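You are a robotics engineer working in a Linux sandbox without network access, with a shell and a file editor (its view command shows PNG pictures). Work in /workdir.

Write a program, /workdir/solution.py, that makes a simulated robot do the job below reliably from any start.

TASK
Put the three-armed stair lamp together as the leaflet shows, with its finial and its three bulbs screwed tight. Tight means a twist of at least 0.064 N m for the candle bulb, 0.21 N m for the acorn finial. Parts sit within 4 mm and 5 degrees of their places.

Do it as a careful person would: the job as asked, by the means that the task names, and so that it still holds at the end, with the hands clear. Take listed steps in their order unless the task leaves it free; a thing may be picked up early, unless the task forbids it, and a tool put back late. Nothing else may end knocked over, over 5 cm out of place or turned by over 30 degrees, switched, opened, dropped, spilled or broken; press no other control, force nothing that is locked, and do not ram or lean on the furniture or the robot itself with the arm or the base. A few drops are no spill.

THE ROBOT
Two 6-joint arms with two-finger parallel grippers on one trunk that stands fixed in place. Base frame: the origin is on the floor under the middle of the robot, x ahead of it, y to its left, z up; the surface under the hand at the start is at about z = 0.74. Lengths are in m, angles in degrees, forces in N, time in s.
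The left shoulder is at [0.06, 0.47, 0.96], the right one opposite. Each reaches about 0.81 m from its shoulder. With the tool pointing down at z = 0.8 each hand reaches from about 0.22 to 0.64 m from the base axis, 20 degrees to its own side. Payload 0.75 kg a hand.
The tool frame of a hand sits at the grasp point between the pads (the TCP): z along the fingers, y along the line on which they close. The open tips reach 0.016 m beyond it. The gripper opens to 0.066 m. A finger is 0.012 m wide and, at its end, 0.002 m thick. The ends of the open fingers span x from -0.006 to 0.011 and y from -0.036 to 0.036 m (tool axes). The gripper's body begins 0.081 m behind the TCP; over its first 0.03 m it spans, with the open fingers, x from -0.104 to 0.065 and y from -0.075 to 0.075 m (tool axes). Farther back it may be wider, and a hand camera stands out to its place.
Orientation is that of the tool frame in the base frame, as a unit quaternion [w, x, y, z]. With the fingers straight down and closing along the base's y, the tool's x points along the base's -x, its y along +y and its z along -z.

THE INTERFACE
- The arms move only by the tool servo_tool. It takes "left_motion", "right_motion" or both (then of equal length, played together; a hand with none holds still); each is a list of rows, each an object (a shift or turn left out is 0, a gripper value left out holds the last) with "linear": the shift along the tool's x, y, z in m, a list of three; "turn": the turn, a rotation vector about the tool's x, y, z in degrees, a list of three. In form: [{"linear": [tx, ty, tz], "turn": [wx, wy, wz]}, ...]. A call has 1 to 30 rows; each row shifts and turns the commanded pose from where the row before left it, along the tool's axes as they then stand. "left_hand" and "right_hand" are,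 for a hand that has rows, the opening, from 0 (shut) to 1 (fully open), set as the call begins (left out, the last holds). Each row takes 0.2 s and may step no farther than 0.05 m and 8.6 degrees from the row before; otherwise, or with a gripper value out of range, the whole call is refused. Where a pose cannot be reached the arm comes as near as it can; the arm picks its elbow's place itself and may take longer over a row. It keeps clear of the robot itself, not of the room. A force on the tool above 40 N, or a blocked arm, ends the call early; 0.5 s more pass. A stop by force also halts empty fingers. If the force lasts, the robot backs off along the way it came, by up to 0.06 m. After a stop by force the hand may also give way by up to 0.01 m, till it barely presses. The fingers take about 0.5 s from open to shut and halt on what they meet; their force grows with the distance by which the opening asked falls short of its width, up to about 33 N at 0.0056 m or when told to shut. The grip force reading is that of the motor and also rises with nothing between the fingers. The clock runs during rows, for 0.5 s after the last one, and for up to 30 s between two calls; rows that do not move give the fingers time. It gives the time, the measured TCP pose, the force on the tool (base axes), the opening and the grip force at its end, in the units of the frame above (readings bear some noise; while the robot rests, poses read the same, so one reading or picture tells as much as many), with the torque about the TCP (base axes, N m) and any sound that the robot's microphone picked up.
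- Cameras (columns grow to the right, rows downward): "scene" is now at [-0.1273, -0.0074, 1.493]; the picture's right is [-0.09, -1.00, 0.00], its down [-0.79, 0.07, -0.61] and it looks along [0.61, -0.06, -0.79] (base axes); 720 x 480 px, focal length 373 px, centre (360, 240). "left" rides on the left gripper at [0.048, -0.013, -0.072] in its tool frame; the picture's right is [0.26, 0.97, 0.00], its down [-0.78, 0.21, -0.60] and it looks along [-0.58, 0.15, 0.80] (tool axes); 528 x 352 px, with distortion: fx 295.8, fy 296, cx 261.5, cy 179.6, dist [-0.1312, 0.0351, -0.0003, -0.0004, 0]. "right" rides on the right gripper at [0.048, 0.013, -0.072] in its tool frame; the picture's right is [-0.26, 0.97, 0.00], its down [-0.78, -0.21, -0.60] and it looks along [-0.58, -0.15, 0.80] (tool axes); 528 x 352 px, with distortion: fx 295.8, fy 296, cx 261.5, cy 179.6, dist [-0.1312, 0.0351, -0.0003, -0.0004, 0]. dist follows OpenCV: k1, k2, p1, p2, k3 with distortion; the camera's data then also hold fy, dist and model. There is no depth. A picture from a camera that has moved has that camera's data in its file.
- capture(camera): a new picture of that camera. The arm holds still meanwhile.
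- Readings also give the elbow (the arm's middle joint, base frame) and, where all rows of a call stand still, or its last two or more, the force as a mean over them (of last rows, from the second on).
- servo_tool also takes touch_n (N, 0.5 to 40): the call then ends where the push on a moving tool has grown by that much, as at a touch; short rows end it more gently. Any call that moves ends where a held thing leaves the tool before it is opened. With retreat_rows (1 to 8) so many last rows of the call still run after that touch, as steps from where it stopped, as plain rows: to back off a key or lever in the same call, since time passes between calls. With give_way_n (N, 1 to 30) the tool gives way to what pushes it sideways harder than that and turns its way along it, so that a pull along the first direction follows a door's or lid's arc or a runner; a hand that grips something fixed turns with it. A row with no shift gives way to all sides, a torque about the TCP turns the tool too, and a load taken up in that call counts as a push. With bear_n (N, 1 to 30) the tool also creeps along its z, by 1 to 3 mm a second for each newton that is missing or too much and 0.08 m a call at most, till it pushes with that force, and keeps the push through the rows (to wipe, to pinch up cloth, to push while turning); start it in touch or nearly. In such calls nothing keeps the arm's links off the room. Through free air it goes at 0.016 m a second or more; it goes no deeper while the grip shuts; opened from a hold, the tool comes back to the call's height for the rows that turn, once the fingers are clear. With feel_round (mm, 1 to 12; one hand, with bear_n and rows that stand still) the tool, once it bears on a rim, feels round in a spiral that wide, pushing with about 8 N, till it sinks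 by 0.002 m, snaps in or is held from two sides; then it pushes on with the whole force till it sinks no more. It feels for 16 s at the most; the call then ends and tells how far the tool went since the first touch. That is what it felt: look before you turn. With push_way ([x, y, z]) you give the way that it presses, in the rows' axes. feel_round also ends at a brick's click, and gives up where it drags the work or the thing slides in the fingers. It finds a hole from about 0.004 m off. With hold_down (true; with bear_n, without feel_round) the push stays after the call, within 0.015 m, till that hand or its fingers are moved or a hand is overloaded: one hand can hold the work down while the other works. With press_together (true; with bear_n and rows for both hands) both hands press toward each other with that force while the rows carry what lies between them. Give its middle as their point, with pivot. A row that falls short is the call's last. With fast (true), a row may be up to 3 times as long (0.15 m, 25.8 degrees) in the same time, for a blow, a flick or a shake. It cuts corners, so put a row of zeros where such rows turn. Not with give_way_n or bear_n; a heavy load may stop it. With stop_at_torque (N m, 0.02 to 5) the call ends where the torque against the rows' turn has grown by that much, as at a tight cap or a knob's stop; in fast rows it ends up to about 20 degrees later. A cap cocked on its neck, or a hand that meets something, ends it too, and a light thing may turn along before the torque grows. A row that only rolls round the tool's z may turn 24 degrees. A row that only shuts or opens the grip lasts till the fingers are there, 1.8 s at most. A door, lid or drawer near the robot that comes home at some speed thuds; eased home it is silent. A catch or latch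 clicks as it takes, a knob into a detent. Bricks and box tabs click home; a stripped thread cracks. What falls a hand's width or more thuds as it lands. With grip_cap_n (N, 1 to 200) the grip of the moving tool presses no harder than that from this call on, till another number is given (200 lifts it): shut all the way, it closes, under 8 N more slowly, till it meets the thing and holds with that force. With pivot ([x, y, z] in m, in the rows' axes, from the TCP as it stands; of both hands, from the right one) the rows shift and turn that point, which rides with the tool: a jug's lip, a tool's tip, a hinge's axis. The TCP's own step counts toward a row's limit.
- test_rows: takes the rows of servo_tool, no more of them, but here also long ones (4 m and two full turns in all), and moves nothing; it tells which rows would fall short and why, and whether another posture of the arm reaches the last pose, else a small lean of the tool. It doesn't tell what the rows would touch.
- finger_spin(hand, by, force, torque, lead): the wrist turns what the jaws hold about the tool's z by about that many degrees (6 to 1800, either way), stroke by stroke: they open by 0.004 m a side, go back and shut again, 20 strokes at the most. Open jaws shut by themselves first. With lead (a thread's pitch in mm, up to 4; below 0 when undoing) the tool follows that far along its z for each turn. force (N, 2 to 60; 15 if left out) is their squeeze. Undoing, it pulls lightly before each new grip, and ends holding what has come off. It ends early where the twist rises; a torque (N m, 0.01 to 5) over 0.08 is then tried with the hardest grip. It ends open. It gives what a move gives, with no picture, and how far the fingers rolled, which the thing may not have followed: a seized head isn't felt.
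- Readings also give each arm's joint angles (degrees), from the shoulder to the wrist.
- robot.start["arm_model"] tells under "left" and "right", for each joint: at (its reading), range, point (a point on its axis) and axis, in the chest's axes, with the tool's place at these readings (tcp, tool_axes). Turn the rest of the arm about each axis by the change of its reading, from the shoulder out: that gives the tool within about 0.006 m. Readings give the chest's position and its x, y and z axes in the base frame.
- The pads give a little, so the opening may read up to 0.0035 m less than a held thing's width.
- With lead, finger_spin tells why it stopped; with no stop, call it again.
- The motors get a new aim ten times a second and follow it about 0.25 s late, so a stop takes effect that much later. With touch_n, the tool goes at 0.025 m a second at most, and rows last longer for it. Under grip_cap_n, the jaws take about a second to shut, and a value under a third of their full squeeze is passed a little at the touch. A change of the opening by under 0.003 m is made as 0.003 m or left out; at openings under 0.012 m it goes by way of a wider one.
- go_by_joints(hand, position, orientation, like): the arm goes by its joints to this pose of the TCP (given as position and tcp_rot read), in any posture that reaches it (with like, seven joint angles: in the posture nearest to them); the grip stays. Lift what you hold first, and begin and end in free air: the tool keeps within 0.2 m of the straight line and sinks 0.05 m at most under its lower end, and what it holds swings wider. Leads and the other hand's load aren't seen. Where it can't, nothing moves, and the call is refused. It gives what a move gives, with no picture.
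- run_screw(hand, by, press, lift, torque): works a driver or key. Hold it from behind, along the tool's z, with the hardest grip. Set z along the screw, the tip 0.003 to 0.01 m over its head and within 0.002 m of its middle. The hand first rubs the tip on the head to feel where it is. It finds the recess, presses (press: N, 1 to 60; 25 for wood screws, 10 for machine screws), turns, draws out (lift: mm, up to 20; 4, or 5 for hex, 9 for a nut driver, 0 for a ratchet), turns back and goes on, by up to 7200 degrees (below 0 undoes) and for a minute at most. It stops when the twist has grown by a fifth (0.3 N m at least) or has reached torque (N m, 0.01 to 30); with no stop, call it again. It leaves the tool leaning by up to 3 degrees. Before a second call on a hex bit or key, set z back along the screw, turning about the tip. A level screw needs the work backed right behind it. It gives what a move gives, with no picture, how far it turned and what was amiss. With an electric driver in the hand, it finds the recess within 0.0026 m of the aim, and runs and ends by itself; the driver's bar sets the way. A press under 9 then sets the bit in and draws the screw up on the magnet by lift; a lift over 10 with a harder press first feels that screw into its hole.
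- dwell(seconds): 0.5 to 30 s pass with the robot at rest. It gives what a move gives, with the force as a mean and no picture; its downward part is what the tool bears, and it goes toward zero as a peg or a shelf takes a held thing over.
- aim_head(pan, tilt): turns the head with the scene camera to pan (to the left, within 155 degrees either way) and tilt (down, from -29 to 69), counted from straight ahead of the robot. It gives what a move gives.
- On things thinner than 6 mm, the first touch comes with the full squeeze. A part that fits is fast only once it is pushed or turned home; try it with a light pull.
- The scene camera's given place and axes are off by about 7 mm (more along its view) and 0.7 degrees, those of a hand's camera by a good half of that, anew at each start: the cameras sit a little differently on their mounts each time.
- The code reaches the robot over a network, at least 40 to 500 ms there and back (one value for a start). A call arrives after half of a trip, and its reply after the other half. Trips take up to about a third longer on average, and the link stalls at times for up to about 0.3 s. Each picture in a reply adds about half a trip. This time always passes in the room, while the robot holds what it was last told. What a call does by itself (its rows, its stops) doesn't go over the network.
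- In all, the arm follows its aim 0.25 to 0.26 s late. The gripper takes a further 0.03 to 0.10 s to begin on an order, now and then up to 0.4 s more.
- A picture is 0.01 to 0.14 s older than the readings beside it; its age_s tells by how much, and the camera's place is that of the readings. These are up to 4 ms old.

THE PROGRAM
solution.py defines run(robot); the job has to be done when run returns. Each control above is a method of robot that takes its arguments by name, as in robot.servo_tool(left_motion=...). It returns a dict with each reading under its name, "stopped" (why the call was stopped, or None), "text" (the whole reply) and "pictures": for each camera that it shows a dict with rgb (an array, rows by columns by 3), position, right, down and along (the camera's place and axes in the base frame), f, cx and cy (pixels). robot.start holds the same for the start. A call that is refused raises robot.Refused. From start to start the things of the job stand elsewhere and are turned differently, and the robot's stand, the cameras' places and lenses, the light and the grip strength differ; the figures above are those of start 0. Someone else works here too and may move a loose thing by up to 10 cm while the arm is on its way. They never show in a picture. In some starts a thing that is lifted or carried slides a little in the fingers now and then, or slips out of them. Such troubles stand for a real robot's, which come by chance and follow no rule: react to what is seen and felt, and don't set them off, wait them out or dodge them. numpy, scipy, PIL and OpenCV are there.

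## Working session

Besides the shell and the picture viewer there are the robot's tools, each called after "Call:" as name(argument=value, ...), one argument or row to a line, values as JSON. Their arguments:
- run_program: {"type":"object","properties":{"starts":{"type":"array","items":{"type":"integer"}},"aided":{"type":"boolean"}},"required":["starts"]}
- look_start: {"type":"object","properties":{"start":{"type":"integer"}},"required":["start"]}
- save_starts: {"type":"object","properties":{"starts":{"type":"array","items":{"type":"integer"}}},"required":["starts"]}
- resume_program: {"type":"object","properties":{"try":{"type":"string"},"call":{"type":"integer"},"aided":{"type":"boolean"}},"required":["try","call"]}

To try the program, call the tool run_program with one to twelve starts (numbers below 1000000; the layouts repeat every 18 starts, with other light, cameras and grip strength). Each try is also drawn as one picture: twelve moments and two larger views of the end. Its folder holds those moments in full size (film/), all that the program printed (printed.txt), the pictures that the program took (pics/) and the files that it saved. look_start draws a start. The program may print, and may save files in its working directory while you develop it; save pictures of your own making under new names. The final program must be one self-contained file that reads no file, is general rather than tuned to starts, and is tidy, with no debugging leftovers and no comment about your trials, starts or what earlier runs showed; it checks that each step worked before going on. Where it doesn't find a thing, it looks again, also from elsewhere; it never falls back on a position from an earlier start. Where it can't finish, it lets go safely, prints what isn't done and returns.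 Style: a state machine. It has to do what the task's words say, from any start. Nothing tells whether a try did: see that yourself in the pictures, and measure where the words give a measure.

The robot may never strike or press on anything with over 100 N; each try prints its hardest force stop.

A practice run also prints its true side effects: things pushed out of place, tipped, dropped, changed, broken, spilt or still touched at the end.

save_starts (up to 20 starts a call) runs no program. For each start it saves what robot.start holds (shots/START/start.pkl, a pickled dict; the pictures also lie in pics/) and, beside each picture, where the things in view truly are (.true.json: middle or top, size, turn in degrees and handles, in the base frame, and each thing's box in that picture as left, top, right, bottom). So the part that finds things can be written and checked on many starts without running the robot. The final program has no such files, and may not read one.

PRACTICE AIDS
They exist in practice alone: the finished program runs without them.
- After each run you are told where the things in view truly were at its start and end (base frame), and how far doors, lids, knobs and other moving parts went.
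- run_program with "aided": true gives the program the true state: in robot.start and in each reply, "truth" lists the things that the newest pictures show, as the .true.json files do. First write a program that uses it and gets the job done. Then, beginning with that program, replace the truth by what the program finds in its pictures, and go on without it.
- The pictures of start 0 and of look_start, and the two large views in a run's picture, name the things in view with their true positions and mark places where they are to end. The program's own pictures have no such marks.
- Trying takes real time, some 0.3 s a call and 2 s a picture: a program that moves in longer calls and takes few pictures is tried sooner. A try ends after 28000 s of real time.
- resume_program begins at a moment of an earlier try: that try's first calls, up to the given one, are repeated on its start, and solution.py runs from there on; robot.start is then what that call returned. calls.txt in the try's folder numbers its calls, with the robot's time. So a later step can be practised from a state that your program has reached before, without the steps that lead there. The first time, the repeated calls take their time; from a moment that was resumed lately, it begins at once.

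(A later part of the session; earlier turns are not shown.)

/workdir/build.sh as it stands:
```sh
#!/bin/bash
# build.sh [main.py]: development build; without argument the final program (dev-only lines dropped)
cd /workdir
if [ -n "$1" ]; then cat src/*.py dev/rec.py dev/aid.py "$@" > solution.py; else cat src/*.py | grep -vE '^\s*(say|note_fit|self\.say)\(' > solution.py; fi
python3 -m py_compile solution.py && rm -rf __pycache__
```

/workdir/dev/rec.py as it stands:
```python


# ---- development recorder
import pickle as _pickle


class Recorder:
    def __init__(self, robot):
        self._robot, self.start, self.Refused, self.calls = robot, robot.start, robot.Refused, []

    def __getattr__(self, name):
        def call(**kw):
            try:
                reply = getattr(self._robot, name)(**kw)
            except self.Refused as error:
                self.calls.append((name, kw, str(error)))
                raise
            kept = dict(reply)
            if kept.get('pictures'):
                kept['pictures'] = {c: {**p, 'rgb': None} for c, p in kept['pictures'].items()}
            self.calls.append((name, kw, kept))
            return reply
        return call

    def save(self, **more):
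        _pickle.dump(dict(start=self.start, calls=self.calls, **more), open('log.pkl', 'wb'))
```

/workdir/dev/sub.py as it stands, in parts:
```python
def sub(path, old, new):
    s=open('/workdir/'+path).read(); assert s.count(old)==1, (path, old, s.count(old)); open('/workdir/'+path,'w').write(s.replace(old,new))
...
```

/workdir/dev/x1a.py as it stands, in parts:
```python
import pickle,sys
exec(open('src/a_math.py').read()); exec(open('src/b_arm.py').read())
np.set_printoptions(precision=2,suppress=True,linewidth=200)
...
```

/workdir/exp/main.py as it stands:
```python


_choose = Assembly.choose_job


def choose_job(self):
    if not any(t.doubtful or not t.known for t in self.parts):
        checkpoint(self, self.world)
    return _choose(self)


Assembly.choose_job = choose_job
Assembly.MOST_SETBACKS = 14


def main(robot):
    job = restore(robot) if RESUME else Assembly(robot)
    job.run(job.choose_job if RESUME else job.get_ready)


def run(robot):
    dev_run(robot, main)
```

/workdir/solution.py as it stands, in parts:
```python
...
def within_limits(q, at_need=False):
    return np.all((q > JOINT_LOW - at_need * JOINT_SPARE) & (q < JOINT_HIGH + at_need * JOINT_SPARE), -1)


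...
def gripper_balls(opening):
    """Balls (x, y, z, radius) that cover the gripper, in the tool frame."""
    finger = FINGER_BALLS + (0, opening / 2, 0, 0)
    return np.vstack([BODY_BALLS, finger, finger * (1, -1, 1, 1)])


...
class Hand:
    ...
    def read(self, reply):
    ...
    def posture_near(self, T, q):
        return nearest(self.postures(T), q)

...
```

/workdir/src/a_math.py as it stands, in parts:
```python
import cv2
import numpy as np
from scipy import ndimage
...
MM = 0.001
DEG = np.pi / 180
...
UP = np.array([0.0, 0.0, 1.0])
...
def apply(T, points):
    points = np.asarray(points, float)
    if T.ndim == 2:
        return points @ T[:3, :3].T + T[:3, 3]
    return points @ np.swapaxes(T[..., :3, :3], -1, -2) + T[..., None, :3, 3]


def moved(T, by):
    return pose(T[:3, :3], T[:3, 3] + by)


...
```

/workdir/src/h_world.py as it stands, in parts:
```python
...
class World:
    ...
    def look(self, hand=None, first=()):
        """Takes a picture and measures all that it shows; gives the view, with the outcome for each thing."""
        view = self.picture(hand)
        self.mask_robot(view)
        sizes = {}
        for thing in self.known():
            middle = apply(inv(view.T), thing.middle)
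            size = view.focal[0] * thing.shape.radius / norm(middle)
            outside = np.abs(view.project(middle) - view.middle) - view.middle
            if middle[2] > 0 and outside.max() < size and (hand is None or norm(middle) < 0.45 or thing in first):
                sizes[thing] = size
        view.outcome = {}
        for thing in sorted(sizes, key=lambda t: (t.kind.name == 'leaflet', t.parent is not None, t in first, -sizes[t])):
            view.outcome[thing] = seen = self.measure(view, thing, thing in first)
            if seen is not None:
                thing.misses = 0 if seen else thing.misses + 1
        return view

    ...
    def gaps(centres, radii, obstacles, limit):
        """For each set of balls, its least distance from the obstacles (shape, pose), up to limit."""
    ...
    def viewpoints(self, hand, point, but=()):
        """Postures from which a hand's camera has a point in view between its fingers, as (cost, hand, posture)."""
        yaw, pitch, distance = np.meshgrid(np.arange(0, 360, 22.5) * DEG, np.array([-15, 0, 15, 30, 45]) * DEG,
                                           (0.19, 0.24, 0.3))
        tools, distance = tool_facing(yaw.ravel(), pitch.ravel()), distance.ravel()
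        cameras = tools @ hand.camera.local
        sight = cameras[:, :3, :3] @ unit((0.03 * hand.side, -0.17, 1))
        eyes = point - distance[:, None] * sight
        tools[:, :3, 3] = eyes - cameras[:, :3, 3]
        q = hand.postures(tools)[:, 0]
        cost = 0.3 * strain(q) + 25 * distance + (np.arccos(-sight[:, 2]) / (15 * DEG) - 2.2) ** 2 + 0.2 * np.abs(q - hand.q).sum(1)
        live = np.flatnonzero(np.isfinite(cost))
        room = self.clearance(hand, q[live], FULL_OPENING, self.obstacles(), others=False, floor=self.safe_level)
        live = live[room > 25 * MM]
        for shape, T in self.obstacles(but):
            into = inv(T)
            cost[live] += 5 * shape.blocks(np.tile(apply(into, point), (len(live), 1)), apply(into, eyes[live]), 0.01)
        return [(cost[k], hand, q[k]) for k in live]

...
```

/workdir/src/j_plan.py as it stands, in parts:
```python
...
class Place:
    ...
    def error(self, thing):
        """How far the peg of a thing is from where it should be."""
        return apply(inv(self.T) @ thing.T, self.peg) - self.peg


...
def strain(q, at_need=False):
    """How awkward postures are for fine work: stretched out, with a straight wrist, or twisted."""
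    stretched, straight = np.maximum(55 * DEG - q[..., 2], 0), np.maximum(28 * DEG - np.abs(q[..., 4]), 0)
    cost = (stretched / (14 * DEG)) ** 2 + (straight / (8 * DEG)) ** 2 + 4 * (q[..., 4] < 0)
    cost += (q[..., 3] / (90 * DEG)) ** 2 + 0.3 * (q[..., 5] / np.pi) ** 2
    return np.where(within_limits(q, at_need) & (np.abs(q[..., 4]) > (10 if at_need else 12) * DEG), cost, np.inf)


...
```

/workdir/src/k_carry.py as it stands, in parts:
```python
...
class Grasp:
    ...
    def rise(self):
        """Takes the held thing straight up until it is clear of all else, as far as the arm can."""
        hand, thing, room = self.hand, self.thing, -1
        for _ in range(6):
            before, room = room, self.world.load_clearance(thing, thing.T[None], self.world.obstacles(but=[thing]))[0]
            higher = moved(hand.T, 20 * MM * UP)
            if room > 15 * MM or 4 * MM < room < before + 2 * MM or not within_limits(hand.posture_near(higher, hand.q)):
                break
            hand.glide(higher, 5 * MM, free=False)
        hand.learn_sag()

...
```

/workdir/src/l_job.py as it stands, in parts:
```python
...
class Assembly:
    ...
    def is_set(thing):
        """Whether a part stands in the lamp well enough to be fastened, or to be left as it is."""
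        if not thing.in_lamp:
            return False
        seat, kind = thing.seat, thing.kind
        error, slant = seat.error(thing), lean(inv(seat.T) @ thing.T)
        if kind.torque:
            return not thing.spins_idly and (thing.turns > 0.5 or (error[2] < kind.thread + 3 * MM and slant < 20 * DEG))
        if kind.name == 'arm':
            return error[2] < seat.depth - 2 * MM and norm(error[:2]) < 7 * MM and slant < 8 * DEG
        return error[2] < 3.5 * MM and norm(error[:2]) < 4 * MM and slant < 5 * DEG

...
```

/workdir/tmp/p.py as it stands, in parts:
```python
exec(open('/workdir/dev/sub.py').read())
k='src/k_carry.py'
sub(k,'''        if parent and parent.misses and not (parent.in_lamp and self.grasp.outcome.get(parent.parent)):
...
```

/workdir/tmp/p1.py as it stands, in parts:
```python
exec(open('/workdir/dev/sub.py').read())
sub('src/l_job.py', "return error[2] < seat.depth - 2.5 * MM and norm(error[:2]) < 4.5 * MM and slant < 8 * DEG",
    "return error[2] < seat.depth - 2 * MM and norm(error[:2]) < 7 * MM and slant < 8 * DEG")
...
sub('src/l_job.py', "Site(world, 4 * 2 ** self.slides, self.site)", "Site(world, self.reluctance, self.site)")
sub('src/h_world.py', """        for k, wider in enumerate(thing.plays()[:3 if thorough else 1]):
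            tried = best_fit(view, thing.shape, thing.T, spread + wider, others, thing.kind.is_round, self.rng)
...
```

```bash
cd /workdir && cat src/j_plan.py
```

```text
# ---------------------------------------------------------------- choosing grasps and places

STANDOFF = 50 * MM
BLOCK_CORNER = np.array([-96, 7.8, -50.7]) * MM
CORNER_FIRST = np.array([-9, -9, 0]) * DEG
HALF_IN = 12 * MM


class Place:
    """Where a thing is, or is to be: a pose on a parent, which it enters from above by depth.

    The fit is close over the last stretch, named gate; peg is the point of the thing that must find the way in.
    """

    def __init__(self, local, parent=None, depth=0.0, gate=None, peg=(0, 0, 0), cost=0.0):
        self.local, self.parent, self.depth, self.peg, self.cost = local, parent, depth, np.array(peg, float), cost
        self.gate = depth if gate is None else gate
        self.mouth = self.peg + self.gate * UP
        self.clear_height = max(depth, 15 * MM) + 25 * MM

    @property
    def T(self):
        return self.local if self.parent is None else self.parent.T @ self.local

    @property
    def in_lamp(self):
        return self.parent is not None and self.parent.kind.is_part

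    @property
    def snug(self):
        """Whether it is a pocket of the hub, which a block has to enter corner first."""
        return self.peg.any() and self.depth > HALF_IN

    @property
    def tipped(self):
        """The pose, in the place's frame, in which a block begins to enter."""
        return moved(turned(np.eye(4), CORNER_FIRST, self.peg), (self.depth - 2 * MM) * UP)

    def error(self, thing):
        """How far the peg of a thing is from where it should be."""
        return apply(inv(self.T) @ thing.T, self.peg) - self.peg


def holder_places(holder):
    if holder.kind.name == 'bulb holder':
        return [Place(T @ shift(z=6.5 * MM), holder, 13.5 * MM) for T in BULB_HOLES]
    return [Place(T @ shift(0, 90.5 * MM, 75 * MM) @ rz(np.pi / 2) @ ry(2.8 * DEG), holder, 6 * MM, peg=BLOCK_CORNER)
            for T in ARM_POCKETS]


def lamp_places(name, parent):
    """The places in the lamp for a kind of part, on the foot or on an arm."""
    if name == 'arm':
        return [Place(T @ shift(ARM_SPAN * MM, 0, SOCKET_TOP * MM), parent, 20.8 * MM, peg=BLOCK_CORNER) for T in SLOTS]
    if name == 'bulb':
        return [Place(shift(z=-14 * MM), parent, 14 * MM)]
    if name == 'shade':
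        return [Place(shift(z=-29 * MM), parent, 89 * MM, 7.7 * MM)]
    height = HUB_TOP + {'cover': 0, 'column': 28, 'finial': 88}[name]
    return [Place(shift(z=height * MM), parent, (ROD_TOP - height) * MM)]


def free_places(world, thing):
    """The places for a thing, in the lamp and in its holder, that no other has taken."""
    name = thing.kind.name
    places = [place for holder in world.all(name + ' holder') if holder.known for place in holder_places(holder)]
    if name in ('bulb', 'shade'):
        places += [place for arm in world.all('arm') if arm.in_lamp for place in lamp_places(name, arm)]
    elif name in ('arm', 'cover', 'column', 'finial'):
        places += [place for foot in world.all('foot') if foot.known for place in lamp_places(name, foot)]
    others = [other for other in world.all(name) if other.known and other is not thing]
    return [place for place in places if all(gap(place.T, other.T)[0] > 25 * MM for other in others)]


def find_seat(world, thing):
    """Notes the place, if any, in which a thing is seen to stand, and lets it ride with that."""
    thing.seat = None
    for place in free_places(world, thing):
        off, peg = inv(place.T) @ thing.T, place.error(thing)
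        if norm(peg[:2]) < 12 * MM and -8 * MM < peg[2] < place.depth + 8 * MM and lean(off) < 25 * DEG:
            if thing.kind.is_round or abs(heading(off[:3, 0])) < 20 * DEG:
                thing.seat = place
    thing.pass_to(thing.seat.parent if thing.seat else None)


def strain(q, at_need=False):
    """How awkward postures are for fine work: stretched out, with a straight wrist, or twisted."""
    stretched, straight = np.maximum(55 * DEG - q[..., 2], 0), np.maximum(28 * DEG - np.abs(q[..., 4]), 0)
    cost = (stretched / (14 * DEG)) ** 2 + (straight / (8 * DEG)) ** 2 + 4 * (q[..., 4] < 0)
    cost += (q[..., 3] / (90 * DEG)) ** 2 + 0.3 * (q[..., 5] / np.pi) ** 2
    return np.where(within_limits(q, at_need) & (np.abs(q[..., 4]) > (10 if at_need else 12) * DEG), cost, np.inf)


def upright_frame(thing, T):
    """The pose of a round thing spun so that its y axis is level; that of another thing as it is."""
    if not thing.kind.is_round or abs(T[2, 2]) > 0.9:
        return T
    return T @ rz(np.arctan2(-T[2, 1], -T[2, 0]))


def on_block(grasps):
    """Whether these poses of the tool, in the frame of a lamp arm, hold it by its block."""
    return grasps[..., 0, 3] < -60 * MM


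def backed(grasps, distance):
    """Grasps drawn back from the thing: along the fingers, or from a block toward its top."""
    drawn = grasps.copy()
    drawn[..., :3, 3] += distance * np.where(on_block(grasps)[..., None], UP, -grasps[..., :3, 2])
    return drawn


def blindness(hand, tools, point):
    """For each pose of the tool, a cost that grows as a point nears the border of the hand's pictures."""
    seen = apply(inv(tools @ hand.camera.local), point[None])[:, 0]
    outward = (np.abs(seen[:, :2]) / np.maximum(seen[:, 2:], 1 * MM) / (0.95, 0.62)).max(1)
    return 6 * np.clip((outward - 0.55) / 0.4, 0, 1.5) ** 2


class Access:
    """The cost, for one hand, of each grasp of a thing at a place, with the posture that it takes.

    The grasps are the tool's poses in the thing's frame: those of its kind, or others with the row of the kind's
    grasp from which they stem.
    """

    def __init__(self, world, hand, thing, place, obstacles, grasps=None, row=None):
        kind, held = thing.kind, grasps is not None
        grasps = grasps if held else kind.grasps
        rows = np.full(len(grasps), row) if held else np.arange(len(grasps))
        self.hand, self.place, self.frame = hand, place, upright_frame(thing, place.T)
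        self.tools, width, wide = self.frame @ grasps, kind.width[rows], kind.opening[rows]
        last, extra = self.frame, np.where(kind.leeway[rows] < 8 * MM, 1.5, 0)
        if place.gate:
            extra += blindness(hand, shift(z=place.gate + 8 * MM) @ self.tools, apply(place.T, place.mouth))
        if place.peg.any():
            extra += np.where(on_block(grasps), 0, np.inf)
        stages = [(shift(z=place.clear_height) @ self.tools, width)]
        if place.snug:
            stages.append((self.frame @ place.tipped @ grasps, width))
            last = moved(last, (HALF_IN + 3 * MM) * UP)
        stages[:0] = [(last @ grasps, wide), (last @ backed(grasps, STANDOFF), wide)]
        q = hand.postures(np.stack([poses for poses, _ in stages]))
        cost = np.where(np.abs(q - q[0]).max((0, 3)) < 45 * DEG, strain(q, held).max(0), np.inf)
        branch, each = np.argmin(cost, 1), np.arange(len(grasps))
        q, self.cost = q[:, each, branch], cost[each, branch]
        self.q = q[0]
        slant = np.arccos(np.clip(-self.tools[:, 2, 2], -1, 1))
        self.cost += np.where(slant < 80 * DEG, (slant / (55 * DEG)) ** 2 + extra, np.inf)
        for stage, (_, openings) in enumerate(stages):
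            for opening in np.unique(openings):
                live = np.flatnonzero(np.isfinite(self.cost) & (openings == opening))
                if not len(live):
                    continue
                room = world.clearance(hand, q[stage, live], opening, obstacles, 12 * MM, others=False)
                self.cost[live] += np.where(room > (-0.5 if held else 1) * MM, ((12 * MM - room) / (8 * MM)) ** 2, np.inf)
                if stage == 0 and not held:
                    balls = gripper_balls(opening)
                    room = world.gaps(apply(grasps[live], balls[:, :3]), balls[:, 3], [(thing.shape, np.eye(4))], 5 * MM)
                    self.cost[live[room < 2 * MM]] = np.inf
        self.cost += world.rng.uniform(0, min(thing.troubles, 3), len(grasps))
        self.best = int(np.argmin(self.cost))
        self.open = np.isfinite(self.cost[self.best])


class Move:
    """One hand's way to take a thing from one place to another."""

    def __init__(self, kind, source, target):
        self.hand, self.source, self.target = source.hand, source, target
        putting = np.repeat(target.cost.reshape(-1, YAWS).min(1), YAWS) if kind.is_round else target.cost[kind.squared]
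        self.grasp = int(np.argmin(source.cost + putting))
        self.cost = source.cost[self.grasp] + putting[self.grasp]


def easiest(world, thing, place, obstacles):
    """The access of the hand that takes a thing at a place more easily."""
    return min((Access(world, hand, thing, place, obstacles) for hand in world.hands), key=lambda a: a.cost[a.best])


def free_spots(world, radius, obstacles, wishes):
    """For each wished place, a nearby one on the table with room for a thing of this radius and a hand."""
    grid = np.mgrid[0.24:0.68:0.015, -0.62:0.62:0.015].reshape(2, -1).T
    grid = grid[world.on_table(grid) > radius + 20 * MM]
    column = np.stack([np.c_[grid, np.full(len(grid), TABLE_Z + z)] for z in (0.01, 0.04, 0.08, 0.14)], 1)
    room = world.gaps(column, radius + np.array([0, 0, 0.01, 0.03]), obstacles, 45 * MM)
    spots = []
    for wish in wishes:
        cost = np.linalg.norm(grid - wish, axis=1) - 3 * room + np.where(room < 12 * MM, np.inf, 0)
        if len(cost) and np.isfinite(cost.min()):
            spot = grid[np.argmin(cost)]
            spots += [spot] if all(norm(spot - other) > 0.04 for other in spots) else []
    return spots


def stopovers(world, thing, rests=None):
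    """Places where a thing can be put down and taken anew, in one of its stable rests unless others are given."""
    kind, places, obstacles = thing.kind, [], world.obstacles(but=[thing]) + world.reserved
    wishes = [(0.3, 0), (0.45, 0)] + [(x, side * y) for side in (1, -1)
                                      for x, y in ((0.3, 0.2), (0.48, 0.16), (0.32, 0.38), (0.5, 0.4))]
    for spot in free_spots(world, thing.shape.radius, obstacles, wishes):
        for rest in rests or kind.stable_rests():
            lying = lean(rest) > 1 * DEG
            places += [Place(shift(*spot, TABLE_Z) @ rz(yaw) @ rest, cost=2.0 * lying + 6 * norm(spot - (0.38, 0)))
                       for yaw in ([0] if kind.is_round and not lying else np.arange(8) * np.pi / 4)]
    for place in free_places(world, thing) if kind.name == 'bulb' else ():
        rest = [(shape, T) for shape, T in obstacles if shape is not place.parent.shape]
        if not place.in_lamp and world.load_clearance(thing, place.T[None], rest)[0] > 3 * MM:
            place.cost = 1.0
            places.append(place)
    return places


def first_move(world, thing, goals):
    """The cost of the cheapest chain of moves that brings a thing to one of the goals, and its first move.

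    A thing is not put down where what is still to come would bar the way to it.
    """
    regrasp = 7.0
    obstacles = world.obstacles(but=[thing])

    def accesses(place, to_come=world.to_come * (thing.kind.name != 'foot')):
        return [Access(world, hand, thing, place, obstacles + to_come) for hand in world.hands]

    def cheapest(sources, ends):
        """From the accesses of one place to any of (accesses, cost of the rest)."""
        options = [(Move(thing.kind, source, target), rest) for targets, rest in ends
                   for source, target in zip(sources, targets) if source.open and target.open]
        return min(((move.cost + rest, move) for move, rest in options), key=lambda o: o[0], default=(np.inf, None))

    here = accesses(thing.place, [])
    if not any(access.open for access in here):
        return np.inf, None
    ends = [(accesses(goal), goal.cost) for goal in goals]
    if thing.kind.name == 'arm' and world.to_come:
        by_block = on_block(thing.kind.grasps)
        ends = [(end, cost + min(2 * regrasp, *(access.cost[by_block].min() for access in end))) for end, cost in ends]
    cost, move = cheapest(here, ends)
    if cost > regrasp + 1 + min(goal.cost for goal in goals):
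        stops = [accesses(place) for place in stopovers(world, thing)]
        reach = ends
        for _ in range(2):
            reach = [(stop, regrasp + stop[0].place.cost + cheapest(stop, reach)[0]) for stop in stops]
            reach = ends + sorted((end for end in reach if np.isfinite(end[1])), key=lambda end: end[1])[:40]
            cost, move = cheapest(here, reach)
            if cost < 2 * regrasp + 2:
                break
    return cost, move


def blockers(world, thing):
    """The loose parts that keep the hands from a thing."""
    loose = [other for other in world.known(but=[thing]) if other.is_loose]
    access = easiest(world, thing, thing.place, world.obstacles(but=[thing, *loose]))
    return [other for other in loose if access.open
            and np.isinf(Access(world, access.hand, thing, thing.place, [(other.shape, other.T)]).cost[access.best])]


# ---------------------------------------------------------------- choosing where the lamp stands

FOOT_RADIUS, LAMP_RADIUS = 70 * MM, 136 * MM


class Site:
    """The best spot for the foot: one from which the blocks and all screwed parts are in easy reach.

    The more reluctance, the more it takes to have the foot moved; a former choice is kept unless it is much worse.
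    """

    def __init__(self, world, reluctance, former=None):
        foot = world.all('foot')[0]
        here, upright = foot.T[:2, 3], rz(heading(foot.T[:3, 0]))
        grid = np.mgrid[0.32:0.56:0.01, -0.24:0.245:0.01].reshape(2, -1).T
        grid = grid[(world.on_table(grid) > FOOT_RADIUS + 10 * MM) & (np.linalg.norm(grid - here, axis=1) > 15 * MM)]
        spots = np.vstack([here, grid])
        way = np.linalg.norm(spots - here, axis=1)
        cost = 8 * way + reluctance * (way > 0)

        def postures_at(hand, tools):
            return hand.postures(np.array([shift(*spot, TABLE_Z) for spot in spots])[:, None] @ tools)

        sockets = [apply(upright @ T, (ARM_SPAN * MM, 0, 0.18)) for T in SLOTS]
        above = np.array([moved(TOOL_DOWN, point) for point in sockets + [0.235 * UP]])
        elbows = np.nan_to_num([postures_at(hand, above)[..., 0, 2] for hand in world.hands]).max(0)
        cost += np.where(elbows > 30 * DEG, (np.maximum(55 * DEG - elbows, 0) / (14 * DEG)) ** 2, 99).sum(1)
        arms = np.mean([arm.middle for arm in world.all('arm')], 0)
        hand = min(world.hands, key=lambda hand: norm(arms - shoulder(hand.side)))
        grasps = world.kinds['arm'].grasps[on_block(world.kinds['arm'].grasps)][[3, 5]]
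        for place in lamp_places('arm', None):
            stages = [postures_at(hand, upright @ place.local @ T @ grasps) for T in (shift(z=0.065), place.tipped)]
            cost += np.minimum(strain(np.array(stages)).max(0).min(2), 20).mean(1)
        for hand in world.hands:
            farthest = np.max([np.linalg.norm(spots + s[:2] - shoulder(hand.side)[:2], axis=1) for s in sockets], 0)
            cost += 25 * np.clip(farthest - 0.64, 0, 0.12)
        track = here + np.linspace(0, 1, 12)[:, None, None] * (spots - here)
        blocking = {}
        for thing in world.known(but=[foot]):
            outline = apply(thing.T, thing.shape.skin[:150])[:, :2]
            apart = np.linalg.norm(track[..., None, :] - outline, axis=3).min(2)
            passing = (apart[1:].min(0) < np.minimum(FOOT_RADIUS + 12 * MM, apart[0] - 1 * MM)) & (way > 0)
            if thing.kind.is_part:
                blocking[thing] = passing | (apart[-1] < LAMP_RADIUS + (35 if thing.kind.name == 'shade' else 15) * MM)
                cost += 2.5 * blocking[thing]
            else:
                room = apart[-1] - (LAMP_RADIUS if thing.kind.name == 'leaflet' else FOOT_RADIUS + 10 * MM)
                cost += 99 * (passing | (room < 0)) + 30 * np.maximum(0.09 - room, 0)
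        if former:
            cost -= 3 * (np.linalg.norm(spots - former.place.T[:2, 3], axis=1) < 5 * MM)
        best = np.argmin(cost)
        self.cost, self.reached = cost[best], best == 0
        self.place = Place(shift(*spots[best], TABLE_Z) @ upright)
        self.room = [(world.free_room, self.place.T)] + [(foot.shape, shift(*spot, TABLE_Z)) for spot in track[:, best]]
        self.lamp = [(foot.shape, self.place.T)]
        for name in ('arm', 'cover', 'column', 'finial'):
            self.lamp += [(world.kinds[name].shape, self.place.T @ place.local) for place in lamp_places(name, None)]
        self.lamp += [(world.kinds['bulb'].shape, T @ lamp_places('bulb', None)[0].local) for _, T in self.lamp[1:4]]
        lasting = world.obstacles(but=[foot, *blocking]) + self.lamp
        self.in_the_way = [thing for thing, blocks in blocking.items()
                           if blocks[best] or not easiest(world, thing, thing.place, lasting).open]
```

```bash
cd /workdir && python3 - <<'E'
exec(open('/workdir/dev/sub.py').read())
sub('src/h_world.py',"""        view.outcome = {}
        for thing in sorted(sizes, key=lambda t: (t.kind.name == 'leaflet', t.parent is not None, t in first, -sizes[t])):
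""","""        view.outcome = {}
        order = sorted(sizes, key=lambda t: (t.kind.name == 'leaflet', t.parent is not None, t in first, -sizes[t]))
        for thing in order:
""")
sub('src/h_world.py',"""        cost = 0.3 * strain(q) + 25 * distance + (np.arccos(-sight[:, 2]) / (15 * DEG) - 2.2) ** 2 + 0.2 * np.abs(q - hand.q).sum(1)
""","""        cost = 0.3 * strain(q) + 25 * distance + (np.arccos(-sight[:, 2]) / (15 * DEG) - 2.2) ** 2
        cost += 0.2 * np.abs(q - hand.q).sum(1)
""")
sub('src/j_plan.py',"""                self.cost[live] += np.where(room > (-0.5 if held else 1) * MM, ((12 * MM - room) / (8 * MM)) ** 2, np.inf)
                if stage == 0 and not held:
                    balls = gripper_balls(opening)
                    room = world.gaps(apply(grasps[live], balls[:, :3]), balls[:, 3], [(thing.shape, np.eye(4))], 5 * MM)
""","""                fits = room > (-0.5 if held else 1) * MM
                self.cost[live] += np.where(fits, ((12 * MM - room) / (8 * MM)) ** 2, np.inf)
                if stage == 0 and not held:
                    balls, itself = gripper_balls(opening), [(thing.shape, np.eye(4))]
                    room = world.gaps(apply(grasps[live], balls[:, :3]), balls[:, 3], itself, 5 * MM)
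""")
sub('src/k_carry.py',"""            higher = moved(hand.T, 20 * MM * UP)
            if room > 15 * MM or 4 * MM < room < before + 2 * MM or not within_limits(hand.posture_near(higher, hand.q)):
""","""            higher, clear = moved(hand.T, 20 * MM * UP), room > 15 * MM or 4 * MM < room < before + 2 * MM
            if clear or not within_limits(hand.posture_near(higher, hand.q)):
""")
sub('src/l_job.py',"""            return not thing.spins_idly and (thing.turns > 0.5 or (error[2] < kind.thread + 3 * MM and slant < 20 * DEG))
""","""            on_thread = thing.turns > 0.5 or (error[2] < kind.thread + 3 * MM and slant < 20 * DEG)
            return on_thread and not thing.spins_idly
""")
sub('src/a_math.py','import cv2\nimport numpy','''"""Puts the three-armed stair lamp together.

The shapes of the parts are fitted to the edges in the pictures. One Kalman filter holds what is known of the things,
the cameras and the errors in the arms' readings. The job itself is the state machine Assembly at the end of this
file: it finds the parts, slides the foot to where both hands reach it, and sets in and fastens the arms, the hub
cover, the column, the finial, the bulbs and the shades. Each step is checked; after a setback it looks anew.
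"""
import cv2
import numpy''')
E
./build.sh && awk 'length>120 {print FNR": "length}' solution.py; python3 - <<'E'
import ast,re,collections
src=open('/workdir/solution.py').read(); t=ast.parse(src)
words=collections.Counter(re.findall(r'[A-Za-z_]\w*',src))
for n in ast.walk(t):
    if isinstance(n,(ast.FunctionDef,ast.ClassDef)) and words[n.name]<2 and not n.name.startswith('__'): print('unused def',n.name)
for n in t.body:
    if isinstance(n,ast.Assign):
        for x in ast.walk(n):
            if isinstance(x,ast.Name) and isinstance(x.ctx,ast.Store) and words[x.id]<2: print('unused const',x.id)
st=collections.Counter(); ld=collections.Counter()
for n in ast.walk(t):
    if isinstance(n,ast.Attribute): (st if isinstance(n.ctx,ast.Store) else ld)[n.attr]+=1
print('attrs never read',[a for a in st if not ld[a]])
import builtins
top={x.id for n in t.body if isinstance(n,ast.Assign) for x in ast.walk(n) if isinstance(x,ast.Name) and isinstance(x.ctx,ast.Store)}|{n.name for n in t.body if isinstance(n,(ast.FunctionDef,ast.ClassDef))}|{'cv2','np','ndimage','ConvexHull','Rotation'}|set(dir(builtins))
def funcs(n):
    for x in n.body:
        if isinstance(x,ast.FunctionDef): yield x
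        elif isinstance(x,ast.ClassDef): yield from funcs(x)
for f in funcs(t):
    S={x.id for x in ast.walk(f) if isinstance(x,ast.Name) and isinstance(x.ctx,ast.Store)}; Ld={x.id for x in ast.walk(f) if isinstance(x,ast.Name) and isinstance(x.ctx,ast.Load)}
    A={x.arg for x in ast.walk(f) if isinstance(x,ast.arg)}; D={x.name for x in ast.walk(f) if isinstance(x,(ast.FunctionDef,ast.ExceptHandler)) and x.name}
    u=(S|A)-Ld-{'_','self'}
    if u: print('unused in',f.name,u)
    m=Ld-S-A-D-top
    if m: print('undefined in',f.name,m)
E
grep -n "#" solution.py | grep -v "# ---" | head -20
```

```text
attrs never read []
unused in choose_job {'foot'}
653:# Colours against that of the table: material, share, then mean and spread of log(r/g), log(b/g) and log(g).
1208:    # -- where it is
1256:    # -- moving
1456:    # -- looking
1574:    # -- keeping clear
1620:    # -- travelling
1751:        self.evidence[..., WHITE] *= np.clip((view.signal[..., 0] - 0.45) / 0.3, 0.1, 1)  # a shade is dark inside
2758:    # -- what is done
2785:    # -- states that look
2867:    # -- states that decide
2921:    # -- states that act
2983:    # -- states that mend
```

```bash
cd /workdir && ./build.sh exp/main.py && rm -rf src_bak_ctx14 && cp -r src src_bak_ctx14 && df -h /workdir | tail -1
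```

```text
/dev/vda        252G   11G   71G  14% /
```

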